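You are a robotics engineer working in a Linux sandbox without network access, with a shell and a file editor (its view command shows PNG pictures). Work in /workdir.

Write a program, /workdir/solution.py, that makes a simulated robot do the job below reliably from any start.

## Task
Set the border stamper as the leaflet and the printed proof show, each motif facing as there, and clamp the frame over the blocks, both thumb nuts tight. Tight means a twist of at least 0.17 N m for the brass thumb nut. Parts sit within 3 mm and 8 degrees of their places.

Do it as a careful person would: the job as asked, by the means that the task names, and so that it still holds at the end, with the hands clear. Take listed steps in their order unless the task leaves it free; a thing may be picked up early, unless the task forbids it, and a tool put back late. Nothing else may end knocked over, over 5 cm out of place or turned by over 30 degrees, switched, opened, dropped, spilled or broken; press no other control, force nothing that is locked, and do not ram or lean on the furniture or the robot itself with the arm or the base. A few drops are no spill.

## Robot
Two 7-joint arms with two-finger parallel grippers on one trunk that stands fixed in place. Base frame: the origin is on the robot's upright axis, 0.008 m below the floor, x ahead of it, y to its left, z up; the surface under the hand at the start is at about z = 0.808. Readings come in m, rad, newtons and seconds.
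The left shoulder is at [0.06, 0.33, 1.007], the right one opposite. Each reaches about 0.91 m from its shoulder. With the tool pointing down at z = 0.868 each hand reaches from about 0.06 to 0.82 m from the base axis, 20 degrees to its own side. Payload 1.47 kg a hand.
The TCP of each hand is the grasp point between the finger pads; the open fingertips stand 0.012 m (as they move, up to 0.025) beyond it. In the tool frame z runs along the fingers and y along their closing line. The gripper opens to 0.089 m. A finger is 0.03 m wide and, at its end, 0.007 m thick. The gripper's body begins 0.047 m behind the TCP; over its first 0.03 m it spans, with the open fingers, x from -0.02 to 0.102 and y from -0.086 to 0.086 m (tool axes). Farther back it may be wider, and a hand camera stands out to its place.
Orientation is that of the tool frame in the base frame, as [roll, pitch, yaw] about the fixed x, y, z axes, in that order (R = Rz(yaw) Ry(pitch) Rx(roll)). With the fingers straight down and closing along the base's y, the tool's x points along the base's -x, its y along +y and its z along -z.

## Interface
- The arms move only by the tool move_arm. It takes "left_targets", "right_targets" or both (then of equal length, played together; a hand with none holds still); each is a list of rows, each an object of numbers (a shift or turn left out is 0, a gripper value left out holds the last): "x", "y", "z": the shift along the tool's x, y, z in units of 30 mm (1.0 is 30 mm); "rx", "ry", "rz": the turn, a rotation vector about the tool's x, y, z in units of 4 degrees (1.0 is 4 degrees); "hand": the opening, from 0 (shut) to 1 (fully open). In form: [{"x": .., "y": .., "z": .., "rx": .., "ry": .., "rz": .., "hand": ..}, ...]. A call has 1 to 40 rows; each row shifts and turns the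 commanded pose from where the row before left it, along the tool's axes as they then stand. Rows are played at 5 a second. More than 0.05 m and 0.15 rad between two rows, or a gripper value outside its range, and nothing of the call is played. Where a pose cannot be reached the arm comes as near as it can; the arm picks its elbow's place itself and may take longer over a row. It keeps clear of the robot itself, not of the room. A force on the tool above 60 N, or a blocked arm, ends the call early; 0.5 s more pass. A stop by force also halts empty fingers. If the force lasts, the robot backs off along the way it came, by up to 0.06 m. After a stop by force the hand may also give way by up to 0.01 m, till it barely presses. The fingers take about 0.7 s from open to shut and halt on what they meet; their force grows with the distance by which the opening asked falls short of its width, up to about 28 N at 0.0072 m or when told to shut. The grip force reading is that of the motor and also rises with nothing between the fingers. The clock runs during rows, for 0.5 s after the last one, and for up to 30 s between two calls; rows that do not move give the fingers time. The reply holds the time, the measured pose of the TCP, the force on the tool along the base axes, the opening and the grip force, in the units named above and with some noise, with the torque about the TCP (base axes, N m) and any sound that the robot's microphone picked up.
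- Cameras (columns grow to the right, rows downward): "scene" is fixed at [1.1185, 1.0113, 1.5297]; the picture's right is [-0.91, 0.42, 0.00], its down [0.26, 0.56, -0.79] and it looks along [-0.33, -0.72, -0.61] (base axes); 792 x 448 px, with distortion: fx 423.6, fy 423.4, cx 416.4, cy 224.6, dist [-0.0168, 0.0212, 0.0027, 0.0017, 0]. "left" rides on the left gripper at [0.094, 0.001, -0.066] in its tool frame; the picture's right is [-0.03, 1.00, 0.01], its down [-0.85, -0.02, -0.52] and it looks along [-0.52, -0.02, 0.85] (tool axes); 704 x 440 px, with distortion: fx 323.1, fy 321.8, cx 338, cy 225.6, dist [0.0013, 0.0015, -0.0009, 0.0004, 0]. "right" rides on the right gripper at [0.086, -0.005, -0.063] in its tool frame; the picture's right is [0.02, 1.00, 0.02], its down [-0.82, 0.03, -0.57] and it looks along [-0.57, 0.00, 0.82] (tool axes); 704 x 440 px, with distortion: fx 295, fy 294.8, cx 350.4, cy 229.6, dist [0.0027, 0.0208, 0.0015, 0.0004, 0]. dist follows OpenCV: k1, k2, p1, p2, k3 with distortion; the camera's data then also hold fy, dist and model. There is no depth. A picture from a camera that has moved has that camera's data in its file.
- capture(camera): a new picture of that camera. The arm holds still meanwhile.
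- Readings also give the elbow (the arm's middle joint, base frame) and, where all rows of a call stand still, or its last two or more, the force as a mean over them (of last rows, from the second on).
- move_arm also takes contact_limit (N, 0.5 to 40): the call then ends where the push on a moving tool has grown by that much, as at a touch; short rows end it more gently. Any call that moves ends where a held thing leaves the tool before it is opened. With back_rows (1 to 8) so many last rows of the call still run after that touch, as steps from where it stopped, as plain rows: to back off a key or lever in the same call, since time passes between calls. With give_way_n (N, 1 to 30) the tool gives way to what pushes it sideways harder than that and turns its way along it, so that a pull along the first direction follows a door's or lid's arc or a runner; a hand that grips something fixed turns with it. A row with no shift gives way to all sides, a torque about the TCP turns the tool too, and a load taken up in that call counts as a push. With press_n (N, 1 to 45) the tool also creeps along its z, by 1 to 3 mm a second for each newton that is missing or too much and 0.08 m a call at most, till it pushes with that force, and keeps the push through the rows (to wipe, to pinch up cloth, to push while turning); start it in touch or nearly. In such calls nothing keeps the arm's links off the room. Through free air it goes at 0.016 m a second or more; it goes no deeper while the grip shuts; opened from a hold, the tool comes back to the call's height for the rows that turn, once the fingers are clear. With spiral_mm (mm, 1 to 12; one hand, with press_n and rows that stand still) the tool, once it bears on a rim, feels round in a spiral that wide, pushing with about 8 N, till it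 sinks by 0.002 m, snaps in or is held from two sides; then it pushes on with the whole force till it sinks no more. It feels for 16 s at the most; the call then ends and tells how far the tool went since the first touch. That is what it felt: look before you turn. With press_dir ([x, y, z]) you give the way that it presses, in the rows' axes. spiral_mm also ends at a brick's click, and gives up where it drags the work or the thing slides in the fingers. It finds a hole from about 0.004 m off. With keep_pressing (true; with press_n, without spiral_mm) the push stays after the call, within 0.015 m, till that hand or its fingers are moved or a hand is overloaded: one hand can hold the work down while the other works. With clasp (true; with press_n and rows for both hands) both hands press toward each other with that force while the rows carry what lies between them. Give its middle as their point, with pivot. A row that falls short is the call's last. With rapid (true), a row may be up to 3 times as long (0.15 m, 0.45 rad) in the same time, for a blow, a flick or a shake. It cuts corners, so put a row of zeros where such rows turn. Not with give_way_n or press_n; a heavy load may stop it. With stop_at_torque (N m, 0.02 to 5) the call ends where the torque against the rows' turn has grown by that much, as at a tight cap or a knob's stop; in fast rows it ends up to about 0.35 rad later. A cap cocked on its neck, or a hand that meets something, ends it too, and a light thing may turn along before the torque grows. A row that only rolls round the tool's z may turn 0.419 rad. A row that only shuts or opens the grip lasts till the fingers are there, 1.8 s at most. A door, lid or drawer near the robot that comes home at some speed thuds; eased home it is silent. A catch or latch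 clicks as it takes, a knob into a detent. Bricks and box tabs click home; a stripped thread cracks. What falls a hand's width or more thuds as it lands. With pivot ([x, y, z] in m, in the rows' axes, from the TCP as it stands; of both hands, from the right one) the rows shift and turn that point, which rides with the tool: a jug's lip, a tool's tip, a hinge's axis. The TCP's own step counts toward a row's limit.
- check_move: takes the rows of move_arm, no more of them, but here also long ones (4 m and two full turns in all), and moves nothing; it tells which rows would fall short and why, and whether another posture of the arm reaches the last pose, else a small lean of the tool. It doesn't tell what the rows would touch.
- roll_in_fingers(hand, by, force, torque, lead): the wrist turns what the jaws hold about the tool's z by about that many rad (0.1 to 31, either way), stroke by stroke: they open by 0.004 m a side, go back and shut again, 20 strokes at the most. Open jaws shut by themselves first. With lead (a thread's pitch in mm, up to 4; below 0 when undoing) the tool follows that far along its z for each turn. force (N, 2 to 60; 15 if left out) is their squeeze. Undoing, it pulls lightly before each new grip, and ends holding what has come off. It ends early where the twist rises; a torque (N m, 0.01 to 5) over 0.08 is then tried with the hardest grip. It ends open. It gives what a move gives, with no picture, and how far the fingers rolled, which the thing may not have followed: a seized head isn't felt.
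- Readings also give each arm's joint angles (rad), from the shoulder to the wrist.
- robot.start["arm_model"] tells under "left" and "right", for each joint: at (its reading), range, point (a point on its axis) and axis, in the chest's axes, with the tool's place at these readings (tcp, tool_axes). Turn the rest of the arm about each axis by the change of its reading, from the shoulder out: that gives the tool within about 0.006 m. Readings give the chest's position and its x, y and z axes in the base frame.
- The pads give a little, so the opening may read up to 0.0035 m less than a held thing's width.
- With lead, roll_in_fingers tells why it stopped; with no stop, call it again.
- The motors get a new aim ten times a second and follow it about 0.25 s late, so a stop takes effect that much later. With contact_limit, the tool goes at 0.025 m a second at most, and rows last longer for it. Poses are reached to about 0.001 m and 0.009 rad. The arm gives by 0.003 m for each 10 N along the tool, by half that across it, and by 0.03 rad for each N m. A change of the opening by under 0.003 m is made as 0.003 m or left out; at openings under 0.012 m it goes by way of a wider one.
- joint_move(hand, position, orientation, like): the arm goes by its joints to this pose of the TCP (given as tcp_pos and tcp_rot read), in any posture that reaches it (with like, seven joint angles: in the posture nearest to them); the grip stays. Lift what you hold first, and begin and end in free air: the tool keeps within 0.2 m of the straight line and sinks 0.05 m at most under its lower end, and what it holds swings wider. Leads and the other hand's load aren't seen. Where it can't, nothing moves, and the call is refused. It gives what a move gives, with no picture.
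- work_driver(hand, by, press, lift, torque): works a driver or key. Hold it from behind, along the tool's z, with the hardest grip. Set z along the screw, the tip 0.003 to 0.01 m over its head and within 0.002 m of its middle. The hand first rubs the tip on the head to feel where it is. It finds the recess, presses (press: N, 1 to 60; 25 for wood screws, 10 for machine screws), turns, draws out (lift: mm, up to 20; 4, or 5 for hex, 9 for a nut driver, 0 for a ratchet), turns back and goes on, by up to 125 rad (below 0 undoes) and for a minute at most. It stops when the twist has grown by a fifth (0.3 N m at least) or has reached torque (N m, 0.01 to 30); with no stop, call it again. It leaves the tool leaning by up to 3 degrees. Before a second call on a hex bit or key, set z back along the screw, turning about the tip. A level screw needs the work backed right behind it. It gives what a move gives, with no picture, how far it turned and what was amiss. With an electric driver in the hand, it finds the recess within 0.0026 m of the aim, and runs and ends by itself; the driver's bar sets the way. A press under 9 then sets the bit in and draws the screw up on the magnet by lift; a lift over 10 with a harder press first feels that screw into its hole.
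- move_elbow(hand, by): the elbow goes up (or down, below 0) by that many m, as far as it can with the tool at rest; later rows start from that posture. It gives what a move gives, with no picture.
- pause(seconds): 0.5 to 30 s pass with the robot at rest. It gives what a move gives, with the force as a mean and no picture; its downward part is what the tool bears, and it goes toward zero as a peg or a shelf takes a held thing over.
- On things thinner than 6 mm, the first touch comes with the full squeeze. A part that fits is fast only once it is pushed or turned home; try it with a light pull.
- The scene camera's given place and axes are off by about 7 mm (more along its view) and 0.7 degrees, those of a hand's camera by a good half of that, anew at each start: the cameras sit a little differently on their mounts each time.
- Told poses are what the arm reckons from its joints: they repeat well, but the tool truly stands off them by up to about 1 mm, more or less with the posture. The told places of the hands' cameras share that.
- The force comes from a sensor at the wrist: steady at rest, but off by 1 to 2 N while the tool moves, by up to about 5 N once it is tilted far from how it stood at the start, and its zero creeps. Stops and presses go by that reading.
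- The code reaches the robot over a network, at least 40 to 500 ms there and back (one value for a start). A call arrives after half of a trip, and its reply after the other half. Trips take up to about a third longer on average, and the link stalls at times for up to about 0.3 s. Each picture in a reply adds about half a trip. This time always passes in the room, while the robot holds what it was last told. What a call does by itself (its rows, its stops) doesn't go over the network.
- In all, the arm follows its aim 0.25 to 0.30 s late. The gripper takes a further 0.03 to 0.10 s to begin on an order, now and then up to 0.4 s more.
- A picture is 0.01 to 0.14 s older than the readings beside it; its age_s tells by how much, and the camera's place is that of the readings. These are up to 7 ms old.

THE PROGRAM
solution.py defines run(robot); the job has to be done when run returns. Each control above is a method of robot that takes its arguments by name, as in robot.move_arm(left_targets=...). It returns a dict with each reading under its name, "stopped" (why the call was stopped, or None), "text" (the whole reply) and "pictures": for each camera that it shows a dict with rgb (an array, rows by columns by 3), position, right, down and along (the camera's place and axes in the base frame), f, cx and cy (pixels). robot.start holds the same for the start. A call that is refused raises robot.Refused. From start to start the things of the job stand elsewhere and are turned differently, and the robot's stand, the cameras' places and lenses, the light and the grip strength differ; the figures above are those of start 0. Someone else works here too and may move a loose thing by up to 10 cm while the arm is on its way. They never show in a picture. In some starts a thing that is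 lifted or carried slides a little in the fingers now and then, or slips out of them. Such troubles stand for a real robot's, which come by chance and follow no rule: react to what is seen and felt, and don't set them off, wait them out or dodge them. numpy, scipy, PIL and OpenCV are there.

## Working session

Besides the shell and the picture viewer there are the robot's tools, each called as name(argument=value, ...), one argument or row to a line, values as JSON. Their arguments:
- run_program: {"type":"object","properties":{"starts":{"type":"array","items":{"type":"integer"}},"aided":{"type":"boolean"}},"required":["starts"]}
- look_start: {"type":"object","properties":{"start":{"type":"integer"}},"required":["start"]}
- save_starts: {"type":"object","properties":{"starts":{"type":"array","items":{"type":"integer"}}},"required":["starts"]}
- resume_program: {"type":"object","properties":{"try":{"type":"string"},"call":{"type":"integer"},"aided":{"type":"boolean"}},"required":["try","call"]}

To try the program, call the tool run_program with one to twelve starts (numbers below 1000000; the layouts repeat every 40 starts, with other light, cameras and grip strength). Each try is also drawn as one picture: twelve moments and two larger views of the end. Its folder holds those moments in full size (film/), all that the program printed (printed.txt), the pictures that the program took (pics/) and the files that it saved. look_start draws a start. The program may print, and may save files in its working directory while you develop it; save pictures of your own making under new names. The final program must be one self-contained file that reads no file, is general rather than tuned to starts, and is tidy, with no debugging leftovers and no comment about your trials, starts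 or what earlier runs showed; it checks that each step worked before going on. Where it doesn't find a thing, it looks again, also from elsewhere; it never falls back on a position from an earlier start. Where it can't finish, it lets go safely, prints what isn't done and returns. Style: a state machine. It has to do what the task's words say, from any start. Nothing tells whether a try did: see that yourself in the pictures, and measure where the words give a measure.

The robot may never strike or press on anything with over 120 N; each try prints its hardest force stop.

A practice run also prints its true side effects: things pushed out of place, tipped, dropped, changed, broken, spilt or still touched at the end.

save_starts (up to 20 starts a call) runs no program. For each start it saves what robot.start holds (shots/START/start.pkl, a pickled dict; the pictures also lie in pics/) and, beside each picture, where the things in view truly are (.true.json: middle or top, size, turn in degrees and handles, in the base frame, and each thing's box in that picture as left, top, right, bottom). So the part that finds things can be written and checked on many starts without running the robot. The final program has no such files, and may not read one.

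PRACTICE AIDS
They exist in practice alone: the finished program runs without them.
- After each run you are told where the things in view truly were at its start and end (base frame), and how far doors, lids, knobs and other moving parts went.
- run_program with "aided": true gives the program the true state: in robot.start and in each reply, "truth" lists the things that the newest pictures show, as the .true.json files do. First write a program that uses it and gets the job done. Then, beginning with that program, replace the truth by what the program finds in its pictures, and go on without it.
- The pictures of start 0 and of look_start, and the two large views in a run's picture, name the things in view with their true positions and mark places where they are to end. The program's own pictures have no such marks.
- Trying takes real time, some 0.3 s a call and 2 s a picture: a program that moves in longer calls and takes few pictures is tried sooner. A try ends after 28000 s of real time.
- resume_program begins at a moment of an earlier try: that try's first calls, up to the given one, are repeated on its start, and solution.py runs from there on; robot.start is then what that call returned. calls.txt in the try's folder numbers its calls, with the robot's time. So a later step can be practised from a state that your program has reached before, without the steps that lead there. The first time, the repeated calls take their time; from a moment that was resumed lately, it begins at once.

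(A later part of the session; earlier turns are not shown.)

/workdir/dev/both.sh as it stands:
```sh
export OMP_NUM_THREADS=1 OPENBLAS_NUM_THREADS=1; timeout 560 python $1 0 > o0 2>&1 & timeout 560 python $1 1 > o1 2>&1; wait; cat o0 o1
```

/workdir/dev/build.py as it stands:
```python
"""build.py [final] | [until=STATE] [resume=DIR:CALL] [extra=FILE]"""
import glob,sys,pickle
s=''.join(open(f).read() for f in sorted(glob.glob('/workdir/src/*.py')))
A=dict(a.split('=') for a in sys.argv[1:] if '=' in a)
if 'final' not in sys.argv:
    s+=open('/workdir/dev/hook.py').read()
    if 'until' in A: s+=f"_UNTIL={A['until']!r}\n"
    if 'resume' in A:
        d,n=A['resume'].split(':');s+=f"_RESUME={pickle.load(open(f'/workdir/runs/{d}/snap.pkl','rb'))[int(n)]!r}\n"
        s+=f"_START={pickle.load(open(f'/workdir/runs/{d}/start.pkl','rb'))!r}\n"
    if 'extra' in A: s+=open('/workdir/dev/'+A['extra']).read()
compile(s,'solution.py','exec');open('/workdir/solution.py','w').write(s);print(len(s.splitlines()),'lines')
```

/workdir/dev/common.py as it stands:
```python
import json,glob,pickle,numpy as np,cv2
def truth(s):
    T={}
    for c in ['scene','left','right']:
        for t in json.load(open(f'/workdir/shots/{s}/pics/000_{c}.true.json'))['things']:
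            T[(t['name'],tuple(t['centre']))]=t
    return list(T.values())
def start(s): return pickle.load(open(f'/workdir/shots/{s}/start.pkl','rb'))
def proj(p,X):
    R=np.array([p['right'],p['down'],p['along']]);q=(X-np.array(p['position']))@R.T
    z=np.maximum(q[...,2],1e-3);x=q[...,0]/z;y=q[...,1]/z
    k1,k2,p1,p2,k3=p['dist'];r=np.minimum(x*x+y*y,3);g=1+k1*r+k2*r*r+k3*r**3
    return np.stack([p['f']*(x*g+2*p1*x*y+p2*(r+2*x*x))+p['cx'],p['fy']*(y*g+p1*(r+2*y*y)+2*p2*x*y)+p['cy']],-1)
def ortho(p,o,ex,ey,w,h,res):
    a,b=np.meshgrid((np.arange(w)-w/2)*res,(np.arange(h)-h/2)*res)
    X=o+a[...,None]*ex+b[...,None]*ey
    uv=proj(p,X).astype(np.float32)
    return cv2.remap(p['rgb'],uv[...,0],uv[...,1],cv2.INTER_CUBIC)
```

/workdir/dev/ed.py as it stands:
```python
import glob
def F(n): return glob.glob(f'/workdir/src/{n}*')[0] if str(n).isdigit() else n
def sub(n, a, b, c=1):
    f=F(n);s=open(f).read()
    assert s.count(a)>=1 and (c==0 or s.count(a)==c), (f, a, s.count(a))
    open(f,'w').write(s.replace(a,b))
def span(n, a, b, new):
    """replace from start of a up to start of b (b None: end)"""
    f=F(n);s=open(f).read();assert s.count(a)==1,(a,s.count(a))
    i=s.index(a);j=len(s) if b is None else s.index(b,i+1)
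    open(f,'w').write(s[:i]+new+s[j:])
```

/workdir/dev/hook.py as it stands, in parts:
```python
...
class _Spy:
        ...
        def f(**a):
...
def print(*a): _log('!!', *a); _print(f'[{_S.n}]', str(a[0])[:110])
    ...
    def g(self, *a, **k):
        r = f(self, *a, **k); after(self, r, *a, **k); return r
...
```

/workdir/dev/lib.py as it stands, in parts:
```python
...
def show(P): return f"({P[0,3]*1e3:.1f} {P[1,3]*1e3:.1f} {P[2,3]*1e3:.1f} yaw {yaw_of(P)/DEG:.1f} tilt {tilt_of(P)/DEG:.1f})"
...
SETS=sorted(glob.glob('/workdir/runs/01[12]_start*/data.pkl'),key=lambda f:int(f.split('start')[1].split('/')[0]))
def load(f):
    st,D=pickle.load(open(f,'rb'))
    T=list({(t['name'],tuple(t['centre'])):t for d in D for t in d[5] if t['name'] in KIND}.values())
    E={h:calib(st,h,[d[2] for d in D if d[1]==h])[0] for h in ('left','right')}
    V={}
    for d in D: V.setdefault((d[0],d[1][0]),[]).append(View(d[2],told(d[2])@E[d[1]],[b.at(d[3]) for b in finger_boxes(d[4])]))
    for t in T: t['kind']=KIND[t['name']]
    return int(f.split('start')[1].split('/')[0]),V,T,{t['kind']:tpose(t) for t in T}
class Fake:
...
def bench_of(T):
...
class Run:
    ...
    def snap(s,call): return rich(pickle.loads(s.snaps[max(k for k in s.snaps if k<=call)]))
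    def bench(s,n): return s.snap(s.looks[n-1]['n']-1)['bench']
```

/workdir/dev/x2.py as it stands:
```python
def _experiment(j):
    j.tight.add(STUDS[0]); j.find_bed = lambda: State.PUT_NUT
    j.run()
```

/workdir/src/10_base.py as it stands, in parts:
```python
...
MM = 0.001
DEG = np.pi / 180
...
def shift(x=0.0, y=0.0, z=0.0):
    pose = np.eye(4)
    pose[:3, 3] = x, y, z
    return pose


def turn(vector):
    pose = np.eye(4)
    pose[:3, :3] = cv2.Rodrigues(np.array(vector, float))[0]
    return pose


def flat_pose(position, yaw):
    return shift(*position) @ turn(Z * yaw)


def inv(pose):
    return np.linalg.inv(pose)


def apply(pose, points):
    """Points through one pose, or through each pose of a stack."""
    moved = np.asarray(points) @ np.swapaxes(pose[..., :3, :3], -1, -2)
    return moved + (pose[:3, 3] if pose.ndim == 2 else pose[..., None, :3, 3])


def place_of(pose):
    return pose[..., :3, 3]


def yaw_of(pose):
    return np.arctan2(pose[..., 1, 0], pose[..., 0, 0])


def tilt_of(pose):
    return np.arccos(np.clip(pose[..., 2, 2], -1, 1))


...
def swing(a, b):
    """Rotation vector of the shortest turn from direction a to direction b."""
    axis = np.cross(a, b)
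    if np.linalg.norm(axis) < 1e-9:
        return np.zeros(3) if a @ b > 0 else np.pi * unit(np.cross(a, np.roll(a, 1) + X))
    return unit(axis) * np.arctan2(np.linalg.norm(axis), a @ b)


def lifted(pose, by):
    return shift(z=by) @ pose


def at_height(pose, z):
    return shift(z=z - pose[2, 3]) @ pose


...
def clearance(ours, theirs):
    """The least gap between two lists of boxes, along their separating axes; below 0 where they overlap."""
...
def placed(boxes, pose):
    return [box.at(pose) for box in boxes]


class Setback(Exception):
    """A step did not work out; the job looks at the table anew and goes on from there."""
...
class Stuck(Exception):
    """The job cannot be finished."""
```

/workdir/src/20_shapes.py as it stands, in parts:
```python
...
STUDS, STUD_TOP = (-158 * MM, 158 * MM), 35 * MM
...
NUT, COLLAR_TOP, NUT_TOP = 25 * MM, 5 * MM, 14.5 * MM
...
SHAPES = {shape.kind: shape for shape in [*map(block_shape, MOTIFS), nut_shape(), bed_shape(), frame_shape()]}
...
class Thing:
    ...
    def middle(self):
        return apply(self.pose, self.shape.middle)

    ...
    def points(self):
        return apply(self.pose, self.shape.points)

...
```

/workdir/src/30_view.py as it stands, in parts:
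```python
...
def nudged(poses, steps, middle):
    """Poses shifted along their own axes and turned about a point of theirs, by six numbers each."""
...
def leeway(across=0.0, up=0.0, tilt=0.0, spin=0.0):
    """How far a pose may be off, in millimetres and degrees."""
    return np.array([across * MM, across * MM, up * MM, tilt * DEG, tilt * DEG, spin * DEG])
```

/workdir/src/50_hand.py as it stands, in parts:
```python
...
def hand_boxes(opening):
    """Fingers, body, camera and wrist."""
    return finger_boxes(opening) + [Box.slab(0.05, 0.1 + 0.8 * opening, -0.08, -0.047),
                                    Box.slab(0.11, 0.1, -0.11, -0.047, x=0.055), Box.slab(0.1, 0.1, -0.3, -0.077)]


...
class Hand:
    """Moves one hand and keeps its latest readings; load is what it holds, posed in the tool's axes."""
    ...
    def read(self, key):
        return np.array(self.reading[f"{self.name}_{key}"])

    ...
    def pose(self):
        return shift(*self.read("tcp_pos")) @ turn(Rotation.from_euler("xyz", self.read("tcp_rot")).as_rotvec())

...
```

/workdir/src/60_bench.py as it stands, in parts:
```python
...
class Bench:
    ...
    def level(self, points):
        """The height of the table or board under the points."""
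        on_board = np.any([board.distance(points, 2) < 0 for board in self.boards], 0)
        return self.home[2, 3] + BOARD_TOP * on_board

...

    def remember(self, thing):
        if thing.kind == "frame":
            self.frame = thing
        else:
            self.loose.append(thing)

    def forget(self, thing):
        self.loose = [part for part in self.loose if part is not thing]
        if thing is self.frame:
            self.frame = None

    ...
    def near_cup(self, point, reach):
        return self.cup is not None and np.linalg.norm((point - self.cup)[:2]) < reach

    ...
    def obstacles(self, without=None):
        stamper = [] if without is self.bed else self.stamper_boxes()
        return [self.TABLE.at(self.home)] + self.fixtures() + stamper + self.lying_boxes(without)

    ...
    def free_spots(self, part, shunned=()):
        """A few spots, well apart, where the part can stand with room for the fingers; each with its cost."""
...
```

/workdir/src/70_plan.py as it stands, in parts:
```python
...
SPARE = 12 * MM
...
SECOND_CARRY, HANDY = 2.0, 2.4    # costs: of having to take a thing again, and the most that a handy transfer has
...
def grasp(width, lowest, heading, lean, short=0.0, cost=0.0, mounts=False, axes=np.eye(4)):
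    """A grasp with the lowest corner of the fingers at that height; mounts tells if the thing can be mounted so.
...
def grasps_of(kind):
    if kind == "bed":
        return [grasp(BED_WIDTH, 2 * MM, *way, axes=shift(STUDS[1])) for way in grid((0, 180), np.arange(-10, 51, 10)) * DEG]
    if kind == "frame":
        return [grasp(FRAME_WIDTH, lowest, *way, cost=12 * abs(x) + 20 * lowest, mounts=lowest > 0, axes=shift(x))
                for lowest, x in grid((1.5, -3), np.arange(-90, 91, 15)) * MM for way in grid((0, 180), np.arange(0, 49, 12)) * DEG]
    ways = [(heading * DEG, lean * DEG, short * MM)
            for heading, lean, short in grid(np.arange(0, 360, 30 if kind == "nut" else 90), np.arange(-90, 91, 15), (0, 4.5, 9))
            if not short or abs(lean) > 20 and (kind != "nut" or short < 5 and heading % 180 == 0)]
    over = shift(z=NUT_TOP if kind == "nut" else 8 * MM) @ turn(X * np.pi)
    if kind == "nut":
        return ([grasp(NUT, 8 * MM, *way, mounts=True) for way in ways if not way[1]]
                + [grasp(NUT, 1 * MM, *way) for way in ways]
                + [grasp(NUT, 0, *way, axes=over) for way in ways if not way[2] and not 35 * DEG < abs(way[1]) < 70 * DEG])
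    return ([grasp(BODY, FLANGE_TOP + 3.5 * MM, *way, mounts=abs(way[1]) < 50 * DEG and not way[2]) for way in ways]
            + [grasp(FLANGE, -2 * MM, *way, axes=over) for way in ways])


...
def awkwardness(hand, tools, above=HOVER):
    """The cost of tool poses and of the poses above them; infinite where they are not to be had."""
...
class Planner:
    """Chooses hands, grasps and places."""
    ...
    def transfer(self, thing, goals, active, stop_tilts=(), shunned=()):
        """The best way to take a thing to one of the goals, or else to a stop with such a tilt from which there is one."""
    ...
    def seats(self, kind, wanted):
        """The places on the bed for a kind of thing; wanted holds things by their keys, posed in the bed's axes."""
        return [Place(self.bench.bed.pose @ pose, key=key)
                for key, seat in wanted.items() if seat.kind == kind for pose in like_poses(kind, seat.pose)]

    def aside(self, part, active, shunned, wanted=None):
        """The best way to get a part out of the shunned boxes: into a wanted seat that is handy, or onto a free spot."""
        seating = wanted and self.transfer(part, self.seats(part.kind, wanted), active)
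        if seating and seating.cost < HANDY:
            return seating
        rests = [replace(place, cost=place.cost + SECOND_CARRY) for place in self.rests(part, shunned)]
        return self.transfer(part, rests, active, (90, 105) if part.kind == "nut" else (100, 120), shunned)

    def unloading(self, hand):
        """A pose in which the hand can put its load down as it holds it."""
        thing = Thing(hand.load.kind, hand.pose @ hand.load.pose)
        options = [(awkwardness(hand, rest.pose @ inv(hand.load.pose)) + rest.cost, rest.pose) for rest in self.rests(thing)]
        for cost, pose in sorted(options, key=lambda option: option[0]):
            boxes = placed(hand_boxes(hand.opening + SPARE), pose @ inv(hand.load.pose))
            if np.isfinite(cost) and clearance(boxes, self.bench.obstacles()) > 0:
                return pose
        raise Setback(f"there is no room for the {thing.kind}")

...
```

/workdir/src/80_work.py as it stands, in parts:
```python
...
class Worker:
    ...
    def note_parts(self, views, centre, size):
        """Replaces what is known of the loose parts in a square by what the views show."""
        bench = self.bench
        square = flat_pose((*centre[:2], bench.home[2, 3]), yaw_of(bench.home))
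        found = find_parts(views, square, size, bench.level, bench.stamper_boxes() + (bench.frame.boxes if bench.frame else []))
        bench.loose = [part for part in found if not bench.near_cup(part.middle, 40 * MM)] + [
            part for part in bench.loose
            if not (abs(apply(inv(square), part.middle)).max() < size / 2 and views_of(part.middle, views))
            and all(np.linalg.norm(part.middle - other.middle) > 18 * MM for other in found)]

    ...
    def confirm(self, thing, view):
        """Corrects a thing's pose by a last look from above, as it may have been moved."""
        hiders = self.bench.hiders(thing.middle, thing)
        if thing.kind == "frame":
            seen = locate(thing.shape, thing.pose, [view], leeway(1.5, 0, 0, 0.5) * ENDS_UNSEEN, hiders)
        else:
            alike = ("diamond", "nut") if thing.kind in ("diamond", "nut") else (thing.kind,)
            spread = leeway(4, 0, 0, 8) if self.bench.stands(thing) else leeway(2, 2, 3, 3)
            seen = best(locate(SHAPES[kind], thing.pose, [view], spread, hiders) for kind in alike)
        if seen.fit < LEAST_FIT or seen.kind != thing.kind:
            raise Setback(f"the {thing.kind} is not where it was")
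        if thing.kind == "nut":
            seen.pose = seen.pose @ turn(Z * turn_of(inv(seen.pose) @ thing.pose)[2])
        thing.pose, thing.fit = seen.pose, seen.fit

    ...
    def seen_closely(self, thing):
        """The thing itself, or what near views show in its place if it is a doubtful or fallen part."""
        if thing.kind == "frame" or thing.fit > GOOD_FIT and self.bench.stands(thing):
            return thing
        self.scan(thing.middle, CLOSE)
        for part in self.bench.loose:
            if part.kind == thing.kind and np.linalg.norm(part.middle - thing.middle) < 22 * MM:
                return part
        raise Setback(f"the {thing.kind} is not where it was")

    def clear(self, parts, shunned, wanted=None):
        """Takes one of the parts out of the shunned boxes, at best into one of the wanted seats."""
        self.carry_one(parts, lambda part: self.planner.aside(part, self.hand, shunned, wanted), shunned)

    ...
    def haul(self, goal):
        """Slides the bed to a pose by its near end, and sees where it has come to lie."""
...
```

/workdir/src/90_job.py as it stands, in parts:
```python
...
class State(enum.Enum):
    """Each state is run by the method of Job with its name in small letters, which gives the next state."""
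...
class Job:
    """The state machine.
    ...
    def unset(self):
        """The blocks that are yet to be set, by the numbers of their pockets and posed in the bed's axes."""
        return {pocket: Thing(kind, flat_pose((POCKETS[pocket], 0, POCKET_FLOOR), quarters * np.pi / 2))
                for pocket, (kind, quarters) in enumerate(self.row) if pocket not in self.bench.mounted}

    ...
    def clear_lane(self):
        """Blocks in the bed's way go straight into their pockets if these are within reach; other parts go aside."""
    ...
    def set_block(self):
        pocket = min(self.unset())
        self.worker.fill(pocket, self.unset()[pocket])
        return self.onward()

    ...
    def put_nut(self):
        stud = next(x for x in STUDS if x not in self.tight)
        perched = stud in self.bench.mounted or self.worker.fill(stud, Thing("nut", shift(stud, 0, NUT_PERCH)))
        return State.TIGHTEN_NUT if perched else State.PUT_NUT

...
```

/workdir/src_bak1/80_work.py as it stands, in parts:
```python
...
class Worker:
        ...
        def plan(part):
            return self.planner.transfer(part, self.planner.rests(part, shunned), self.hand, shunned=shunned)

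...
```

```bash
cd /workdir/dev && cat t_lie.py; cat > t_a.py <<'E'
from lib import *
R=Run('033_start25');b=R.snap(22)['bench'];H=[Hand(Fake(start(25)),h) for h in ('left','right')];pl=Planner(b,H)
p=b.loose[0];P0=p.pose
for dz,dv in ((0,0),(1,0),(2,0),(1,20)):
    p.pose=shift(*b.home[:3,1]*dv*MM)@lifted(P0,dz*MM)
    ok=[g for g in grasps_of('nut') if np.isfinite(min(awkwardness(h,p.pose@g.pose) for h in H)) and clearance(placed(hand_boxes(g.width+SPARE),p.pose@g.pose),b.obstacles(p))>0]
    t=pl.aside(p,H[0],[])
    print(dz,dv,len(ok),sorted({round(np.sign((p.pose@g.pose)[2,0])*(180-tilt_of(p.pose@g.pose)/DEG)/5)*5 for g in ok}),t and show(inv(b.home)@t.place.pose),len(b.free_spots(p)))
E
timeout 300 python t_a.py
```

```text
from lib import *
rng=np.random.default_rng(int(sys.argv[1]))
FULL={int(f.split('start')[1].split('/')[0]):f for f in SETS}
class Sim(Worker):
    def seen_closely(s,t): return t
    def take(s,thing,plan):
        t=plan();s.hand=t.hand;s.bench.forget(thing);s.held=thing.kind
        s.out.append(f"{thing.kind[0]}{tilt_of(thing.pose)/DEG:.0f}>{tilt_of(t.pose)/DEG:.0f}{t.hand.name[0]}");return t
    def put_down(s,pose):
        th=Thing(s.held,pose)
        if tilt_of(pose)<40*DEG: th.pose=flat_pose((*th.middle[:2],s.bench.level(th.middle)),yaw_of(turn(swing(pose[:3,2],Z))@pose))
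        elif th.kind=='nut': th.pose=pose@turn(Z*np.arctan2(pose[2,1],pose[2,0]))
        s.bench.remember(th)
for s in range(int(sys.argv[1]),28,2):
    T=truth(s)
    if s in FULL:
        T=list({(t['name'],tuple(t['centre'])):t for t in T+[t for d in pickle.load(open(FULL[s],'rb'))[1] for t in d[5] if t['name'] in('proof board','filling cup')]}.values())
    try: b=bench_of(T)
    except KeyError as e: continue
    r=Fake(start(s));H=[Hand(r,'left'),Hand(r,'right')];w=Sim(H,b);pl=w.planner;w.out=[];t0=time.time()
    b.frame.pose=pl.rests(b.frame)[0][0]
    for p in b.loose:
        p.pose=at_height(p.pose,b.level(p.middle))
        if rng.random()<(.8 if p.kind=='nut' else .3):
            tilt=rng.choice([42,90,90,180] if p.kind=='nut' else [101,101,180])*DEG
            q=flat_pose(p.middle,rng.uniform(0,6.3))@turn(Y*tilt)@turn(Z*(p.kind!='nut')*rng.integers(4)*np.pi/2)@shift(*-p.shape.middle)
            P=apply(q,p.shape.points);p.pose=lifted(q,(b.level(P)-P[:,2]).max())
    W=pl.work_place();P=pl.haul(b.bed.pose,W);L=pl.lane(P)
    try:
        for k in range(25):
            parts=[p for p in b.loose if clearance(p.boxes,L)<0]
            if not parts: break
            w.put_aside(parts,L)
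        else: raise Setback('loop')
        b.bed.pose=P[-1];w.out.append('|')
        for i,(k,q) in enumerate([('leaf',2),('flower',0),('leaf',0),('diamond',0),('heart',0),('diamond',0),('leaf',2),('flower',0),('leaf',0)]+[('nut',0)]*2):
            seat=flat_pose((POCKETS[i],0,POCKET_FLOOR),q*np.pi/2) if i<9 else shift(STUDS[i-9],0,.03)
            if not any(p.kind==k for p in b.loose): continue
            for n in range(8):
                if w.fetch(k,seat) is not None: w.out[-1]='.';break
            else: raise Setback('loop')
            b.mounted[i]=Thing(k,seat)
    except Setback as e: w.out.append(f'FAIL {e}');pickle.dump((s,[(p.kind,p.pose) for p in b.loose]),open(f'/tmp/fail{s}.pkl','wb'))
    print(s,*w.out,f'{time.time()-t0:.0f}s',flush=True)
0 0 0 [] None 7
1 0 8 [-30, -15, 0, 15, 30] None 7
2 0 8 [-30, -15, 0, 15, 30] None 7
1 20 36 [-30, -15, 0, 15, 30] (552.7 -0.8 21.9 yaw 120.0 tilt 105.0) 7
```

```bash
cd /workdir/dev && cat > e4.py <<'E'
from ed import *
span(70,'    def aside(self','    def unloading','''    def aside(self, part, active, shunned, wanted=None):
        """The best way to get a part out of the shunned boxes: into a wanted seat that is handy, or onto a free spot.

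        There it is stood upright; else laid on its side as a step towards that; else laid as it lies now.
        """
        def rests(tilts, carries):
            return [replace(rest, cost=rest.cost + carries * SECOND_CARRY) for rest in self.rests(part, shunned, tilts)]

        seating = wanted and self.transfer(part, self.seats(part.kind, wanted), active)
        if seating and seating.cost < HANDY:
            return seating
        return (self.transfer(part, rests((0, 25), 1), active, (90, 105) if part.kind == "nut" else (100, 120), shunned)
                or self.transfer(part, rests((tilt_of(part.pose) / DEG,), 3), active))

''')
sub(60,'''    def remember(self, thing):''','''    def unsunk(self, part):
        """A part's pose, raised if it seems to reach into the surface under it."""
        return lifted(part.pose, np.clip((self.level(part.points) - part.points[:, 2]).max(), 0, 3 * MM))

    def remember(self, thing):''')
sub(80,'''        bench.loose = [part for part in found if not bench.near_cup(part.middle, 40 * MM)] + [
''','''        found = [replace(part, pose=bench.unsunk(part)) for part in found if not bench.near_cup(part.middle, 40 * MM)]
        bench.loose = found + [
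''')
sub(60,'''        """A part's pose, raised if it seems to reach into the surface under it."""
        return lifted(part.pose, np.clip((self.level(part.points) - part.points[:, 2]).max(), 0, 3 * MM))
''','''        """A part's pose, raised if it seems to reach into the surface under it."""
        return lifted(part.pose, max(self.level(part.points).min() - part.points[:, 2].min(), 0))
''')
sub(80,'thing.pose, thing.fit = seen.pose, seen.fit','thing.pose, thing.fit = self.bench.unsunk(seen), seen.fit')
sub(70,'[grasp(NUT, 0, *way, axes=over)','[grasp(NUT, 0.5 * MM, *way, axes=over)')
E
python e4.py; cat > t_lie.py <<'E'
from lib import *
import os
rng=np.random.default_rng(int(sys.argv[1])+int(os.environ.get('SEED',0)))
ROW=[('leaf',2),('flower',0),('leaf',0),('diamond',0),('heart',0),('diamond',0),('leaf',2),('flower',0),('leaf',0)]
FULL={int(f.split('start')[1].split('/')[0]):f for f in SETS}
def lay(b,kind,spot,yaw,tilt,spin):
    sh=SHAPES[kind];q=flat_pose(spot,yaw)@turn(Y*tilt)@turn(Z*spin)@shift(*-sh.middle)
    P=apply(q,sh.points);q=lifted(q,(b.level(P)-P[:,2]).max())
    q=nudged(q,rng.normal(size=6)*leeway(.5,.5,1.5,1.5),sh.middle)[0]
    if kind=='nut': q=q@turn(Z*np.arctan2(q[2,1],q[2,0]))
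    return b.unsunk(Thing(kind,q))
class W(Worker):
    def seen_closely(s,t): return t
    def carry(s,thing,plan):
        t=plan();s.hand=t.hand;b=s.bench;b.forget(thing);pose=t.place.pose
        if len(s.log)>45: raise Stuck('LOOP')
        if t.place.key is not None: b.mounted[t.place.key]=Thing(thing.kind,inv(b.bed.pose)@pose);s.log.append('.');return
        s.log.append(f"{thing.kind[0]}{tilt_of(thing.pose)/DEG:.0f}>{tilt_of(pose)/DEG:.0f}")
        th=Thing(thing.kind,pose)
        if tilt_of(pose)<35*DEG: th.pose=flat_pose((*th.middle[:2],b.level(th.middle)),yaw_of(turn(swing(pose[:3,2],Z))@pose))
        else:
            tilt=min([42,90,180] if th.kind=='nut' else [101,180],key=lambda x:abs(x-tilt_of(pose)/DEG))*DEG
            th.pose=lay(b,th.kind,th.middle,np.arctan2(pose[1,2],pose[0,2]),tilt,np.round(np.arctan2(pose[2,1],-pose[2,0])/np.pi*2)*np.pi/2)
        b.remember(th)
for s in range(int(sys.argv[1]),28,2):
    T=truth(s)
    if s in FULL:
        T=list({(t['name'],tuple(t['centre'])):t for t in T+[t for d in pickle.load(open(FULL[s],'rb'))[1] for t in d[5] if t['name'] in('proof board','filling cup')]}.values())
    try: b=bench_of(T)
    except KeyError as e: continue
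    d=b.board.centre-b.proof.centre;b.edge=flat_pose(place_of(b.home),np.arctan2(d[1],d[0])-9*DEG)@shift(y=-.215)
    j=Job(Fake(start(s)));j.bench=b;j.worker=w=W(j.hands,b);j.planner=pl=w.planner;j.row=ROW;w.log=[];t0=time.time()
    b.frame.pose=pl.rests(b.frame)[0].pose
    for p in b.loose:
        p.pose=at_height(p.pose,b.level(p.middle))
        if rng.random()<(.8 if p.kind=='nut' else .3):
            p.pose=lay(b,p.kind,p.middle,rng.uniform(0,6.3),rng.choice([42,90,90,180] if p.kind=='nut' else [101,101,180])*DEG,rng.integers(4)*np.pi/2)
    try:
        while j.clear_lane() is State.CLEAR_LANE: pass
        b.bed.pose=pl.haul(b.bed.pose,j.work_place)[-1];w.log.append('|')
        while j.unset(): j.set_block()
        for x in STUDS:
            while j.put_nut() is State.PUT_NUT: pass
            j.tight.add(x)
    except (Setback,Stuck) as e: w.log.append(f'FAIL {e}');pickle.dump((vars(b),j.work_place),open(f'/tmp/fail{s}.pkl','wb'))
    print(s,*w.log,f'{time.time()-t0:.0f}s',flush=True)
E
time bash both.sh t_lie.py
```

```text
0 . . . f100>25 l177>100 | . . . h102>25 . d102>25 . l102>25 . n93>25 . n179>105 n93>25 . 25s
2 . . . l0>0 d0>0 | . . . . . . n91>25 n0>0 . FAIL there is no way to take the nut 12s
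6 . . . l0>0 d103>100 d103>100 | . . . d102>25 . . d102>25 . n89>25 . n92>25 . 18s
8 n92>25 h100>25 l101>25 | . . . . . . . . . . n179>105 n89>25 . 12s
10 . d0>0 d98>25 l178>100 n176>105 | . f179>100 f102>100 f100>100 f103>25 . . . . . l102>100 l100>25 . l178>100 l103>25 . n91>25 . n179>105 n90>25 . 41s
12 . . n0>0 h101>25 | . . . . . f103>25 . l103>25 . . n90>25 . 13s
14 n89>25 d100>25 f100>25 l101>25 | . . . . . . . . . . n179>105 n89>25 . 14s
16 . . . . . l99>100 | . . l100>100 l102>100 l101>25 . . . n93>90 n88>25 . 18s
18 . . . . . . n0>0 | . . l178>100 l103>25 . . n178>105 n91>25 . 17s
20 . . . d0>0 n93>25 | . . . . h99>25 . . . . 9s
22 . . . d103>25 l177>100 | . f178>100 f103>25 . . d101>25 . . l102>25 . n91>25 . n178>105 n87>25 . 26s
24 . . l0>0 n89>25 n179>179 l179>179 h178>178 FAIL there is no way to take the diamond 22s
26 . . . h0>0 | . . l0>0 . . . d179>100 d102>25 . n90>90 n91>25 . n178>105 n89>25 . 16s
1 . . . l102>25 l178>100 | . . . . . l101>25 . . n178>105 n90>25 . 25s
3 . . . . l100>25 h179>100 | . . h100>25 . . l100>100 l98>25 . n87>25 n0>0 . n179>105 n89>25 n0>0 . 27s
5 . . . . n92>25 n91>25 | . . . . . . . 11s
7 . . . . h101>25 n175>105 l180>100 l178>100 | . . l100>100 l102>25 . . l100>100 l101>25 . n89>90 n92>25 n0>0 . n89>90 n89>25 . 49s
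11 . . . f178>100 | . . l99>25 . d178>100 d103>25 . . f102>25 . . n178>105 n90>25 . 17s
13 . . l0>0 | . . . . . l179>100 l100>25 . . n41>0 . n177>105 n92>25 . 16s
15 . . n0>0 l178>100 | . . . d102>25 . . l99>100 l99>25 . l178>100 l101>25 . . . 21s
17 . . . . d0>0 n43>25 l176>100 | . . . h178>100 h102>25 . l99>100 l102>100 l98>25 . . n91>25 . 24s
19 . n87>25 l102>25 l178>100 | . . . . . d102>25 . . l100>100 l103>25 . . . 16s
21 . . . n90>25 | . . l179>100 l103>25 . . . . . n178>178 n177>105 n93>25 . 16s
23 . . n0>0 h0>0 d0>0 l102>100 | . . . . . d178>100 d101>25 . l101>25 . . . 20s
27 . . . l102>25 l177>100 l178>100 | . . l101>25 . h178>100 h102>100 h101>100 h99>25 . l100>25 . l102>100 l101>25 . . FAIL there is no way to take the nut 30s
real	4m30.446s
user	8m23.987s
sys	0m6.238s
```

```bash
cd /workdir && python dev/build.py resume=032_start25:57 extra=x2.py until=TIGHTEN_NUT
```

```text
2239 lines
```

resume_program(
  try="032_start25",
  call=543,
  aided=true,
)

```text
start 25: the program ran to its end; ended at 1586 s after 113 calls; force stops 0; side effects: none; picture: runs/034_start25/film.png
truly, at the start (base frame, m): stamper bed middle [0.425, 0.547, 0.817], turned -88.0 degrees; green leaf block middle [0.335, 0.051, 0.811], turned 65.0 degrees; blue flower block middle [0.265, 0.18, 0.811], turned 178.0 degrees; green leaf block middle [0.26, 0.135, 0.811], turned -133.0 degrees; yellow diamond block middle [0.389, 0.229, 0.819], turned 179.0 degrees; red heart block middle [0.433, 0.291, 0.819], turned -135.0 degrees; yellow diamond block middle [0.491, 0.219, 0.815], turned 93.0 degrees; green leaf block middle [0.256, 0.257, 0.811], turned 72.0 degrees; blue flower block middle [0.453, 0.175, 0.819], turned -94.0 degrees; green leaf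 block middle [0.453, 0.126, 0.819], turned -133.0 degrees; clamp frame middle [0.341, 0.55, 0.819], turned -89.0 degrees; brass thumb nut middle [0.434, 0.065, 0.807], turned 14.0 degrees; brass thumb nut middle [0.478, 0.333, 0.811], turned 172.0 degrees; proof board middle [0.316, 0.549, 0.807], turned -89.0 degrees; spray button middle [0.657, 0.608, 0.942], slid to -0.0 (shut 0.0, open 0.005); filler flap middle [0.655, 0.596, 0.913], turned to 0.0 degrees (shut 0.0, open 125.0)
truly, at the end (base frame, m): stamper bed middle [0.397, 0.236, 0.823], turned -103.0 degrees; green leaf block middle [0.425, 0.353, 0.827], turned 77.0 degrees; blue flower block middle [0.377, 0.148, 0.827], turned 77.0 degrees; green leaf block middle [0.384, 0.178, 0.827], turned 77.0 degrees; yellow diamond block middle [0.405, 0.265, 0.827], turned -104.0 degrees; red heart block middle [0.397, 0.237, 0.827], turned -103.0 degrees; yellow diamond block middle [0.391, 0.207, 0.827], turned -104.0 degrees; green leaf block middle [0.37, 0.12, 0.827], turned -103.0 degrees; blue flower block middle [0.418, 0.324, 0.827], turned -14.0 degrees; green leaf block middle [0.411, 0.295, 0.827], turned -103.0 degrees; clamp frame middle [0.397, 0.237, 0.826], turned 77.0 degrees; brass thumb nut middle [0.361, 0.082, 0.843], turned 97.0 degrees; brass thumb nut middle [0.434, 0.39, 0.843], turned -158.0 degrees; block board middle [0.383, 0.215, 0.804], turned -89.0 degrees; filling cup middle [0.616, -0.03, 0.847], turned 80.0 degrees; wooden clapper middle [0.642, 0.078, 0.82], turned 14.0 degrees
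truly, parts that move: spray button slides from 0 (shut) to 5 (open) mm: -0 at the start, -0 to -0 on the way, -0 at the end; filler flap turns from 0 (shut) to 125 (open) degrees: 0 at the start, 0 to 0 on the way, 0 at the end
[76] PUT_NUT: the nut is not where it was
[113] Not done: 1 of the nuts are not tight; the stamper is not back in its place.
```

```bash
cd /workdir; dev/lg 034_start25 0 400 200
```

```text
[1 p0] FIND_BED cpu 0
[1 p0] PUT_NUT cpu 0
[10 p3] parts nut(474.4 -32.2 14.9 y-131.9 t178.1)0.79
[13 p4] confirm left nut (474.1 -31.7 15.2 y-131.9 t176.7) 0.75 err[-0.6 -0.5 0.4] y-3.1 t180
[15 p4] feel False [0.4 0.6 0.3] 0.06 [ 0.6 -0.3 0.6]
[16 p4] held nut 25.9 (-0.3 -0.0 11.7 y-150.0 t0.1)
[20 p4] feel True [ 0. -0.1 6.8] -0.01 [ 0.5 -0.1 0.7]
[22 p4] put (548.9 24.2 21.2 y-90.0 t176.7)
[22 p4] PUT_NUT cpu 9
[31 p7] parts nut(549.1 24.9 14.6 y-74.5 t179.4)0.83
[34 p8] confirm left nut (549.3 24.7 15.7 y-74.5 t174.5) 0.67 err[-0.8 -0.5 0.9] y12.3 t180
[37 p8] feel False [ 0.8 -0.3 -1. ] -0.37 [ 0.8 -0.5 0.2]
[38 p8] held nut 25.2 (0.8 0.0 14.2 y0.0 t15.2)
[42 p8] feel True [ 0.2 -0.2 6.1] -0.05 [0.5 0.1 1.4]
[44 p8] put (546.0 -64.5 21.6 y120.0 t174.5)
[44 p8] PUT_NUT cpu 21
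[53 p11] parts nut(546.9 -65.2 15.3 y-120.8 t176.0)0.78
[57 p12] confirm right nut (545.3 -65.5 16.7 y-120.8 t176.6) 0.73 
[60 p12] feel False [ 0.6 0.3 -0.4] -0.09 [-0.3 -0.1 -0.5]
[61 p12] held nut 25.2 (0.0 -0.0 17.2 y-180.0 t30.1)
[65 p12] feel True [ 0.1 -0.4 6.2] -0.04 [0.8 0.2 0.2]
[67 p12] put (520.6 17.8 21.8 y-120.0 t105.0)
[67 p12] PUT_NUT cpu 27
[76 p15] parts nut(516.2 1.8 0.0 y-170.7 t0.0)0.86
[76 p15] !! PUT_NUT: the nut is not where it was
[76 p15] RECOVER cpu 31
[88 p18] bed True (310.0 -37.6 6.0 y-15.4 t0.0) 0.71 err[-1.5 0.4 -0.1] y-0.5 t0
[97 p21] parts nut(515.9 1.7 0.0 y112.2 t0.0)0.90
[97 p21] COUNT_PARTS cpu 58
[97 p21] PUT_NUT cpu 58
[100 p22] confirm right nut (516.2 1.7 0.0 y112.2 t0.0) 0.82 err[-0.6 0.5 -0.3] y9.1 t0
[102 p22] feel False [-0. -0.3 -0.3] -0.24 [-0.1 0.3 -0.2]
[103 p22] held nut 25.6 (-0.2 -0.0 33.1 y-30.0 t179.8)
[107 p23] load (-0.8 0.0 33.1 y-30.0 t179.8) err[-0.4 -0.4 0.3] y9.2 t1
[107 p23] bed True (310.7 -36.7 5.9 y-15.4 t0.0) 0.65 err[-0.5 -0.3 -0.2] y-0.6 t0
[108 p23] feel True [0.4 0.4 7.8] -0.28 [ 0.1 -0.2 -0.8]
[109 p23] feel True [-0.3 0.1 8.7] 0.19 [-0.1 -0.2 0.3]
[110 p23] feel True [-0.1 -0.4 3.6] -0.23 [ 0.6 0.9 -2.6]
[111 p23] feel True [0. 0. 3.5] -0.00 [-0.3 -0.2 -0.2]
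[111 p23] FIT True right nut tool off [-0.3 0.9 -0.5] lean 1 head 150
[113 p23] TIGHTEN_NUT cpu 62
[113 p23] !! Not done: 1 of the nuts are not tight; the stamper is not back in its place.
```

```bash
cd /workdir/dev && cat > e5.py <<'E'
from ed import *
span(80,'''        for part in self.bench.loose:
            if part.kind == thing.kind and np''','    def clear(self','''        distances = {part: np.linalg.norm(part.middle - thing.middle) for part in self.bench.loose if part.kind == thing.kind}
        if min(distances.values(), default=np.inf) > 40 * MM:
            raise Setback(f"the {thing.kind} is not where it was")
        return min(distances, key=distances.get)

''')
E
python e5.py; cat > verdict.py <<'E'
import sys,pickle,numpy as np,glob,re
ROW=[('leaf',180,360),('flower',0,90),('leaf',0,360),('diamond',0,180),('heart',0,360),('diamond',0,180),('leaf',180,360),('flower',0,90),('leaf',0,360)]
W=[(k,(i-4)*30,4.5,y,m) for i,(k,y,m) in enumerate(ROW)]+[('frame',0,2,0,180),('nut',-158,13.5,0,1),('nut',158,13.5,0,1)]
for d in sorted(sum((glob.glob(f'/workdir/runs/{a}*') for a in sys.argv[1:]),[])):
    L=pickle.load(open(d+'/looks.pkl','rb'));log=open(d+'/log.txt').read();out=[]
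    B=[t for l in L for t in l['truth'] if t['name']=='stamper bed']
    if B:
        T=[t for l in L[-3:] for t in l['truth']];b=B[-1];a=np.radians(b['yaw']);R=np.array([[np.cos(a),np.sin(a),0],[-np.sin(a),np.cos(a),0],[0,0,1]]);worst=0
        for k,x,z,y,m in W:
            c=[(R@(np.array(t['centre'])-b['centre'])*1e3-(x,0,z),t) for t in T if k in t['name'].split()]
            if not c: out.append(f'no {k}');continue
            e,t=min(c,key=lambda c:np.linalg.norm(c[0]));dy=(t['yaw']-b['yaw']-y+m/2)%m-m/2;worst=max(worst,np.linalg.norm(e))
            if np.linalg.norm(e)>3 or abs(dy)>5 or t['tilt']>3: out.append(f"{k}@{x} {e.round()} y{dy} t{t['tilt']}")
        v=f"{'OK' if not out else out[:3]} worst {worst:.1f} bed moved {np.linalg.norm(np.subtract(b['centre'],B[0]['centre']))*1e3:.0f} {b['yaw']-B[0]['yaw']}"
    else: v=''
    print(d.split('/')[-1],v,'puts',log.count(' put '),'failedfits',log.count('FIT False'),'slips',len(re.findall('STOP.*left the tool',log)),'short',log.count('SHORT'),log.strip().split('\n')[-1])
E
python verdict.py 031; cd ..; python dev/build.py; rm -rf src_bak3; cp -r src src_bak3
```

```text
031_start1 OK worst 1.4 bed moved 6 -1.0 puts 7 failedfits 0 slips 0 short 0 [512 p93 1430s] end cpu 214
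031_start2 ['heart@0 [ -928. -1040.  -818.] y7.0 t0', 'diamond@30 [-61.  -0.  -0.] y0.0 t1', 'leaf@60 [-121.    0.   -0.] y-180.0 t1'] worst 1615.6 bed moved 282 3.0 puts 7 failedfits 3 slips 1 short 1 [489 p114 1171s] end cpu 328
031_start25 ['nut@-158 [-0.  1.  1.] y0.0 t180'] worst 1.6 bed moved 1 0.0 puts 8 failedfits 0 slips 3 short 3 [658 p125 2002s] end cpu 357
031_start4 OK worst 1.5 bed moved 1 0.0 puts 9 failedfits 0 slips 1 short 1 [663 p121 1902s] end cpu 271
2233 lines
```

run_program(
  starts=[2,5,7,8],
  aided=true,
)

```text
start 2: the program ran to its end; ended at 1641 s after 636 calls; force stops 0; side effects: none; picture: runs/035_start2/film.png
truly, at the start (base frame, m): stamper bed middle [0.715, 0.251, 0.812], turned -90.0 degrees; green leaf block middle [0.723, 0.03, 0.815], turned -137.0 degrees; blue flower block middle [0.621, -0.18, 0.815], turned -94.0 degrees; green leaf block middle [0.658, -0.109, 0.815], turned 34.0 degrees; yellow diamond block middle [0.584, -0.227, 0.806], turned 102.0 degrees; red heart block middle [0.6, -0.113, 0.815], turned 68.0 degrees; yellow diamond block middle [0.732, -0.065, 0.815], turned 67.0 degrees; green leaf block middle [0.64, -0.238, 0.806], turned 87.0 degrees; blue flower block middle [0.682, -0.054, 0.815], turned 144.0 degrees; green leaf block middle [0.727, -0.225, 0.806], turned 169.0 degrees; clamp frame middle [0.614, 0.213, 0.81], turned -155.0 degrees; brass thumb nut middle [0.794, -0.147, 0.802], turned 17.0 degrees; brass thumb nut middle [0.604, 0.011, 0.81], turned 96.0 degrees; proof board middle [0.6, 0.232, 0.803], turned -83.0 degrees; block board middle [0.678, -0.082, 0.799], turned -84.0 degrees
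truly, at the end (base frame, m): stamper bed middle [0.713, -0.047, 0.818], turned -86.0 degrees; green leaf block middle [0.722, -0.167, 0.823], turned -85.0 degrees; blue flower block middle [0.621, -0.18, 0.815], turned -94.0 degrees; green leaf block middle [0.717, -0.107, 0.823], turned 94.0 degrees; yellow diamond block middle [0.71, -0.018, 0.823], turned 94.0 degrees; red heart block middle [0.165, -0.102, 0.058], turned -2.0 degrees; yellow diamond block middle [0.737, -0.291, 0.806], turned 120.0 degrees; green leaf block middle [0.707, 0.013, 0.823], turned -86.0 degrees; blue flower block middle [0.706, 0.043, 0.823], turned -86.0 degrees; green leaf block middle [0.703, 0.073, 0.823], turned 96.0 degrees; clamp frame middle [0.624, 0.233, 0.815], turned 96.0 degrees; brass thumb nut middle [0.795, -0.284, 0.802], turned 12.0 degrees; brass thumb nut middle [0.603, 0.011, 0.81], turned 96.0 degrees
truly, parts that move: spray button slides from 0 (shut) to 5 (open) mm: -0 at the start, -0 to -0 on the way, -0 at the end; steam dial turns from 0 (shut) to 120 (open) degrees: 0 at the start, 0 to 0 on the way, 0 at the end; filler flap turns from 0 (shut) to 125 (open) degrees: 0 at the start, 0 to 0 on the way, 0 at the end; trigger turns from 0 (shut) to 17 (open) degrees: -0 at the start, -0 to -0 on the way, -0 at the end
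[260] SET_BLOCK: stopped in row 9 (right hand): the held thing left the tool; the commanded pose is now the measured
[353] SET_BLOCK: a heart is missing
[446] SET_BLOCK: a heart is missing
[539] SET_BLOCK: a heart is missing
[632] SET_BLOCK: a heart is missing
[636] Not done: 3 blocks are not set; the frame is not on; 2 of the nuts are not tight; the stamper is not back in i

start 5: the program ran to its end; ended at 1539 s after 521 calls; force stops 0; side effects: none; picture: runs/035_start5/film.png
truly, at the start (base frame, m): stamper bed middle [0.815, 0.259, 0.824], turned -136.0 degrees; green leaf block middle [0.449, -0.014, 0.822], turned -44.0 degrees; blue flower block middle [0.542, 0.053, 0.826], turned -154.0 degrees; green leaf block middle [0.445, 0.102, 0.818], turned -117.0 degrees; yellow diamond block middle [0.692, 0.059, 0.818], turned 121.0 degrees; red heart block middle [0.587, 0.017, 0.826], turned -94.0 degrees; yellow diamond block middle [0.485, 0.127, 0.822], turned 150.0 degrees; green leaf block middle [0.392, -0.023, 0.818], turned 3.0 degrees; blue flower block middle [0.598, -0.085, 0.818], turned -89.0 degrees; green leaf block middle [0.634, -0.018, 0.818], turned -38.0 degrees; clamp frame middle [0.729, 0.32, 0.822], turned -29.0 degrees; brass thumb nut middle [0.45, -0.09, 0.814], turned -100.0 degrees; brass thumb nut middle [0.489, -0.061, 0.814], turned -35.0 degrees; block board middle [0.56, 0.06, 0.811], turned -128.0 degrees; filling cup middle [0.596, -0.299, 0.854], turned 54.0 degrees; trigger middle [0.686, -0.32, 0.956], turned to -0.0 degrees (shut 0.0, open 17.0)
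truly, at the end (base frame, m): stamper bed middle [0.815, 0.253, 0.824], turned -136.0 degrees; green leaf block middle [0.773, 0.212, 0.828], turned 44.0 degrees; blue flower block middle [0.751, 0.191, 0.828], turned -136.0 degrees; green leaf block middle [0.858, 0.295, 0.828], turned -136.0 degrees; yellow diamond block middle [0.794, 0.233, 0.828], turned -136.0 degrees; red heart block middle [0.815, 0.253, 0.828], turned -136.0 degrees; yellow diamond block middle [0.837, 0.274, 0.828], turned -136.0 degrees; green leaf block middle [0.901, 0.337, 0.828], turned 44.0 degrees; blue flower block middle [0.88, 0.316, 0.828], turned -136.0 degrees; green leaf block middle [0.729, 0.171, 0.828], turned -136.0 degrees; clamp frame middle [0.816, 0.254, 0.827], turned -136.0 degrees; brass thumb nut middle [0.929, 0.363, 0.838], turned -10.0 degrees; brass thumb nut middle [0.702, 0.144, 0.838], turned -74.0 degrees
truly, parts that move: trigger turns from 0 (shut) to 17 (open) degrees: -0 at the start, -0 to -0 on the way, -0 at the end; spray button slides from 0 (shut) to 5 (open) mm: -0 at the start, -0 to -0 on the way, -0 at the end; filler flap turns from 0 (shut) to 125 (open) degrees: 0 at the start, 0 to 0 on the way, 0 at the end; steam dial turns from 0 (shut) to 120 (open) degrees: 0 at the start, 0 to 0 on the way, 0 at the end
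[166] PULL_BED: the fingers met something on their way to the bed
[207] PULL_BED: the bed has slipped out of the fingers
[521] The stamper is set and clamped.

start 7: the program ran to its end; ended at 1309 s after 420 calls; force stops 0; side effects: none; picture: runs/035_start7/film.png
truly, at the start (base frame, m): stamper bed middle [0.798, 0.126, 0.82], turned -138.0 degrees; green leaf block middle [0.331, -0.108, 0.814], turned 30.0 degrees; blue flower block middle [0.526, -0.162, 0.822], turned -10.0 degrees; green leaf block middle [0.382, -0.024, 0.814], turned 174.0 degrees; yellow diamond block middle [0.653, -0.049, 0.822], turned 0.0 degrees; red heart block middle [0.584, -0.011, 0.822], turned -150.0 degrees; yellow diamond block middle [0.578, -0.093, 0.822], turned -170.0 degrees; green leaf block middle [0.534, -0.053, 0.822], turned -24.0 degrees; blue flower block middle [0.416, -0.197, 0.814], turned -156.0 degrees; green leaf block middle [0.477, 0.067, 0.814], turned -135.0 degrees; clamp frame middle [0.708, 0.2, 0.822], turned -131.0 degrees; brass thumb nut middle [0.357, -0.169, 0.81], turned 103.0 degrees; brass thumb nut middle [0.381, -0.277, 0.81], turned -170.0 degrees; block board middle [0.524, -0.062, 0.806], turned -134.0 degrees; filling cup middle [0.47, -0.37, 0.85], turned 76.0 degrees; proof board middle [0.689, 0.217, 0.81], turned -131.0 degrees
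truly, at the end (base frame, m): stamper bed middle [0.796, 0.13, 0.82], turned -138.0 degrees; green leaf block middle [0.707, 0.049, 0.824], turned -138.0 degrees; blue flower block middle [0.73, 0.069, 0.824], turned 42.0 degrees; green leaf block middle [0.84, 0.17, 0.824], turned -138.0 degrees; yellow diamond block middle [0.818, 0.15, 0.824], turned 42.0 degrees; red heart block middle [0.796, 0.13, 0.824], turned -138.0 degrees; yellow diamond block middle [0.774, 0.109, 0.824], turned -138.0 degrees; green leaf block middle [0.752, 0.089, 0.824], turned 42.0 degrees; blue flower block middle [0.862, 0.19, 0.824], turned 42.0 degrees; green leaf block middle [0.885, 0.21, 0.824], turned 42.0 degrees; clamp frame middle [0.796, 0.129, 0.822], turned -138.0 degrees; brass thumb nut middle [0.913, 0.236, 0.834], turned 82.0 degrees; brass thumb nut middle [0.679, 0.023, 0.834], turned -44.0 degrees; trigger middle [0.574, -0.438, 0.952], turned to -0.0 degrees (shut 0.0, open 17.0); filling cup middle [0.47, -0.37, 0.85], turned 76.0 degrees; water sprayer middle [0.559, -0.45, 0.9], turned -142.0 degrees
truly, parts that move: trigger turns from 0 (shut) to 17 (open) degrees: -0 at the start, -0 to -0 on the way, -0 at the end; filler flap turns from 0 (shut) to 125 (open) degrees: 0 at the start, 0 to 0 on the way, 0 at the end; spray button slides from 0 (shut) to 5 (open) mm: -0 at the start, -0 to -0 on the way, -0 at the end
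[420] The stamper is set and clamped.

start 8: the program ran to its end; ended at 1300 s after 427 calls; force stops 0; side effects: none; picture: runs/035_start8/film.png
truly, at the start (base frame, m): stamper bed middle [0.576, 0.229, 0.811], turned -93.0 degrees; green leaf block middle [0.512, -0.178, 0.813], turned 45.0 degrees; blue flower block middle [0.427, -0.012, 0.813], turned -14.0 degrees; green leaf block middle [0.354, -0.079, 0.805], turned 174.0 degrees; yellow diamond block middle [0.413, -0.273, 0.805], turned 123.0 degrees; red heart block middle [0.487, -0.119, 0.813], turned -150.0 degrees; yellow diamond block middle [0.363, -0.254, 0.805], turned -155.0 degrees; green leaf block middle [0.345, -0.147, 0.805], turned 59.0 degrees; blue flower block middle [0.482, -0.245, 0.805], turned 82.0 degrees; green leaf block middle [0.449, 0.034, 0.805], turned 172.0 degrees; clamp frame middle [0.458, 0.247, 0.809], turned -174.0 degrees; brass thumb nut middle [0.352, 0.015, 0.801], turned -97.0 degrees; brass thumb nut middle [0.526, 0.023, 0.804], turned 144.0 degrees; proof board middle [0.434, 0.238, 0.801], turned -92.0 degrees; block board middle [0.47, -0.094, 0.797], turned -92.0 degrees; filling cup middle [0.616, -0.32, 0.841], turned 69.0 degrees
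truly, at the end (base frame, m): stamper bed middle [0.576, 0.23, 0.811], turned -94.0 degrees; green leaf block middle [0.569, 0.111, 0.815], turned -94.0 degrees; blue flower block middle [0.571, 0.141, 0.815], turned -3.0 degrees; green leaf block middle [0.58, 0.29, 0.815], turned -94.0 degrees; yellow diamond block middle [0.574, 0.201, 0.815], turned 86.0 degrees; red heart block middle [0.576, 0.231, 0.815], turned -94.0 degrees; yellow diamond block middle [0.578, 0.26, 0.815], turned -92.0 degrees; green leaf block middle [0.584, 0.351, 0.815], turned 86.0 degrees; blue flower block middle [0.582, 0.32, 0.815], turned -94.0 degrees; green leaf block middle [0.573, 0.171, 0.815], turned 86.0 degrees; clamp frame middle [0.576, 0.231, 0.813], turned -93.0 degrees; brass thumb nut middle [0.586, 0.388, 0.825], turned -33.0 degrees; brass thumb nut middle [0.567, 0.073, 0.825], turned -8.0 degrees; leaflet middle [0.508, 0.665, 0.926], turned -92.0 degrees
truly, parts that move: trigger turns from 0 (shut) to 17 (open) degrees: -0 at the start, -0 to -0 on the way, -0 at the end; spray button slides from 0 (shut) to 5 (open) mm: -0 at the start, -0 to -0 on the way, -0 at the end; steam dial turns from 0 (shut) to 120 (open) degrees: 0 at the start, 0 to 0 on the way, 0 at the end; filler flap turns from 0 (shut) to 125 (open) degrees: 0 at the start, 0 to 0 on the way, 0 at the end
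[427] The stamper is set and clamped.
```

```bash
cd /workdir; python dev/verdict.py 035
```

```text
035_start2 ['heart@0 [  17. -551. -764.] y84.0 t0', 'diamond@30 [-59.  -1.   1.] y0.0 t0', 'flower@90 [  36. -101.   -8.] y-8.0 t0'] worst 942.2 bed moved 298 4.0 puts 4 failedfits 0 slips 1 short 1 [636 p168 1641s] end cpu 666
035_start5 OK worst 1.7 bed moved 6 0.0 puts 3 failedfits 0 slips 0 short 0 [521 p103 1539s] end cpu 305
035_start7 OK worst 1.4 bed moved 4 0.0 puts 2 failedfits 0 slips 0 short 0 [420 p76 1309s] end cpu 188
035_start8 OK worst 2.2 bed moved 1 -1.0 puts 2 failedfits 0 slips 0 short 0 [427 p79 1300s] end cpu 187
```

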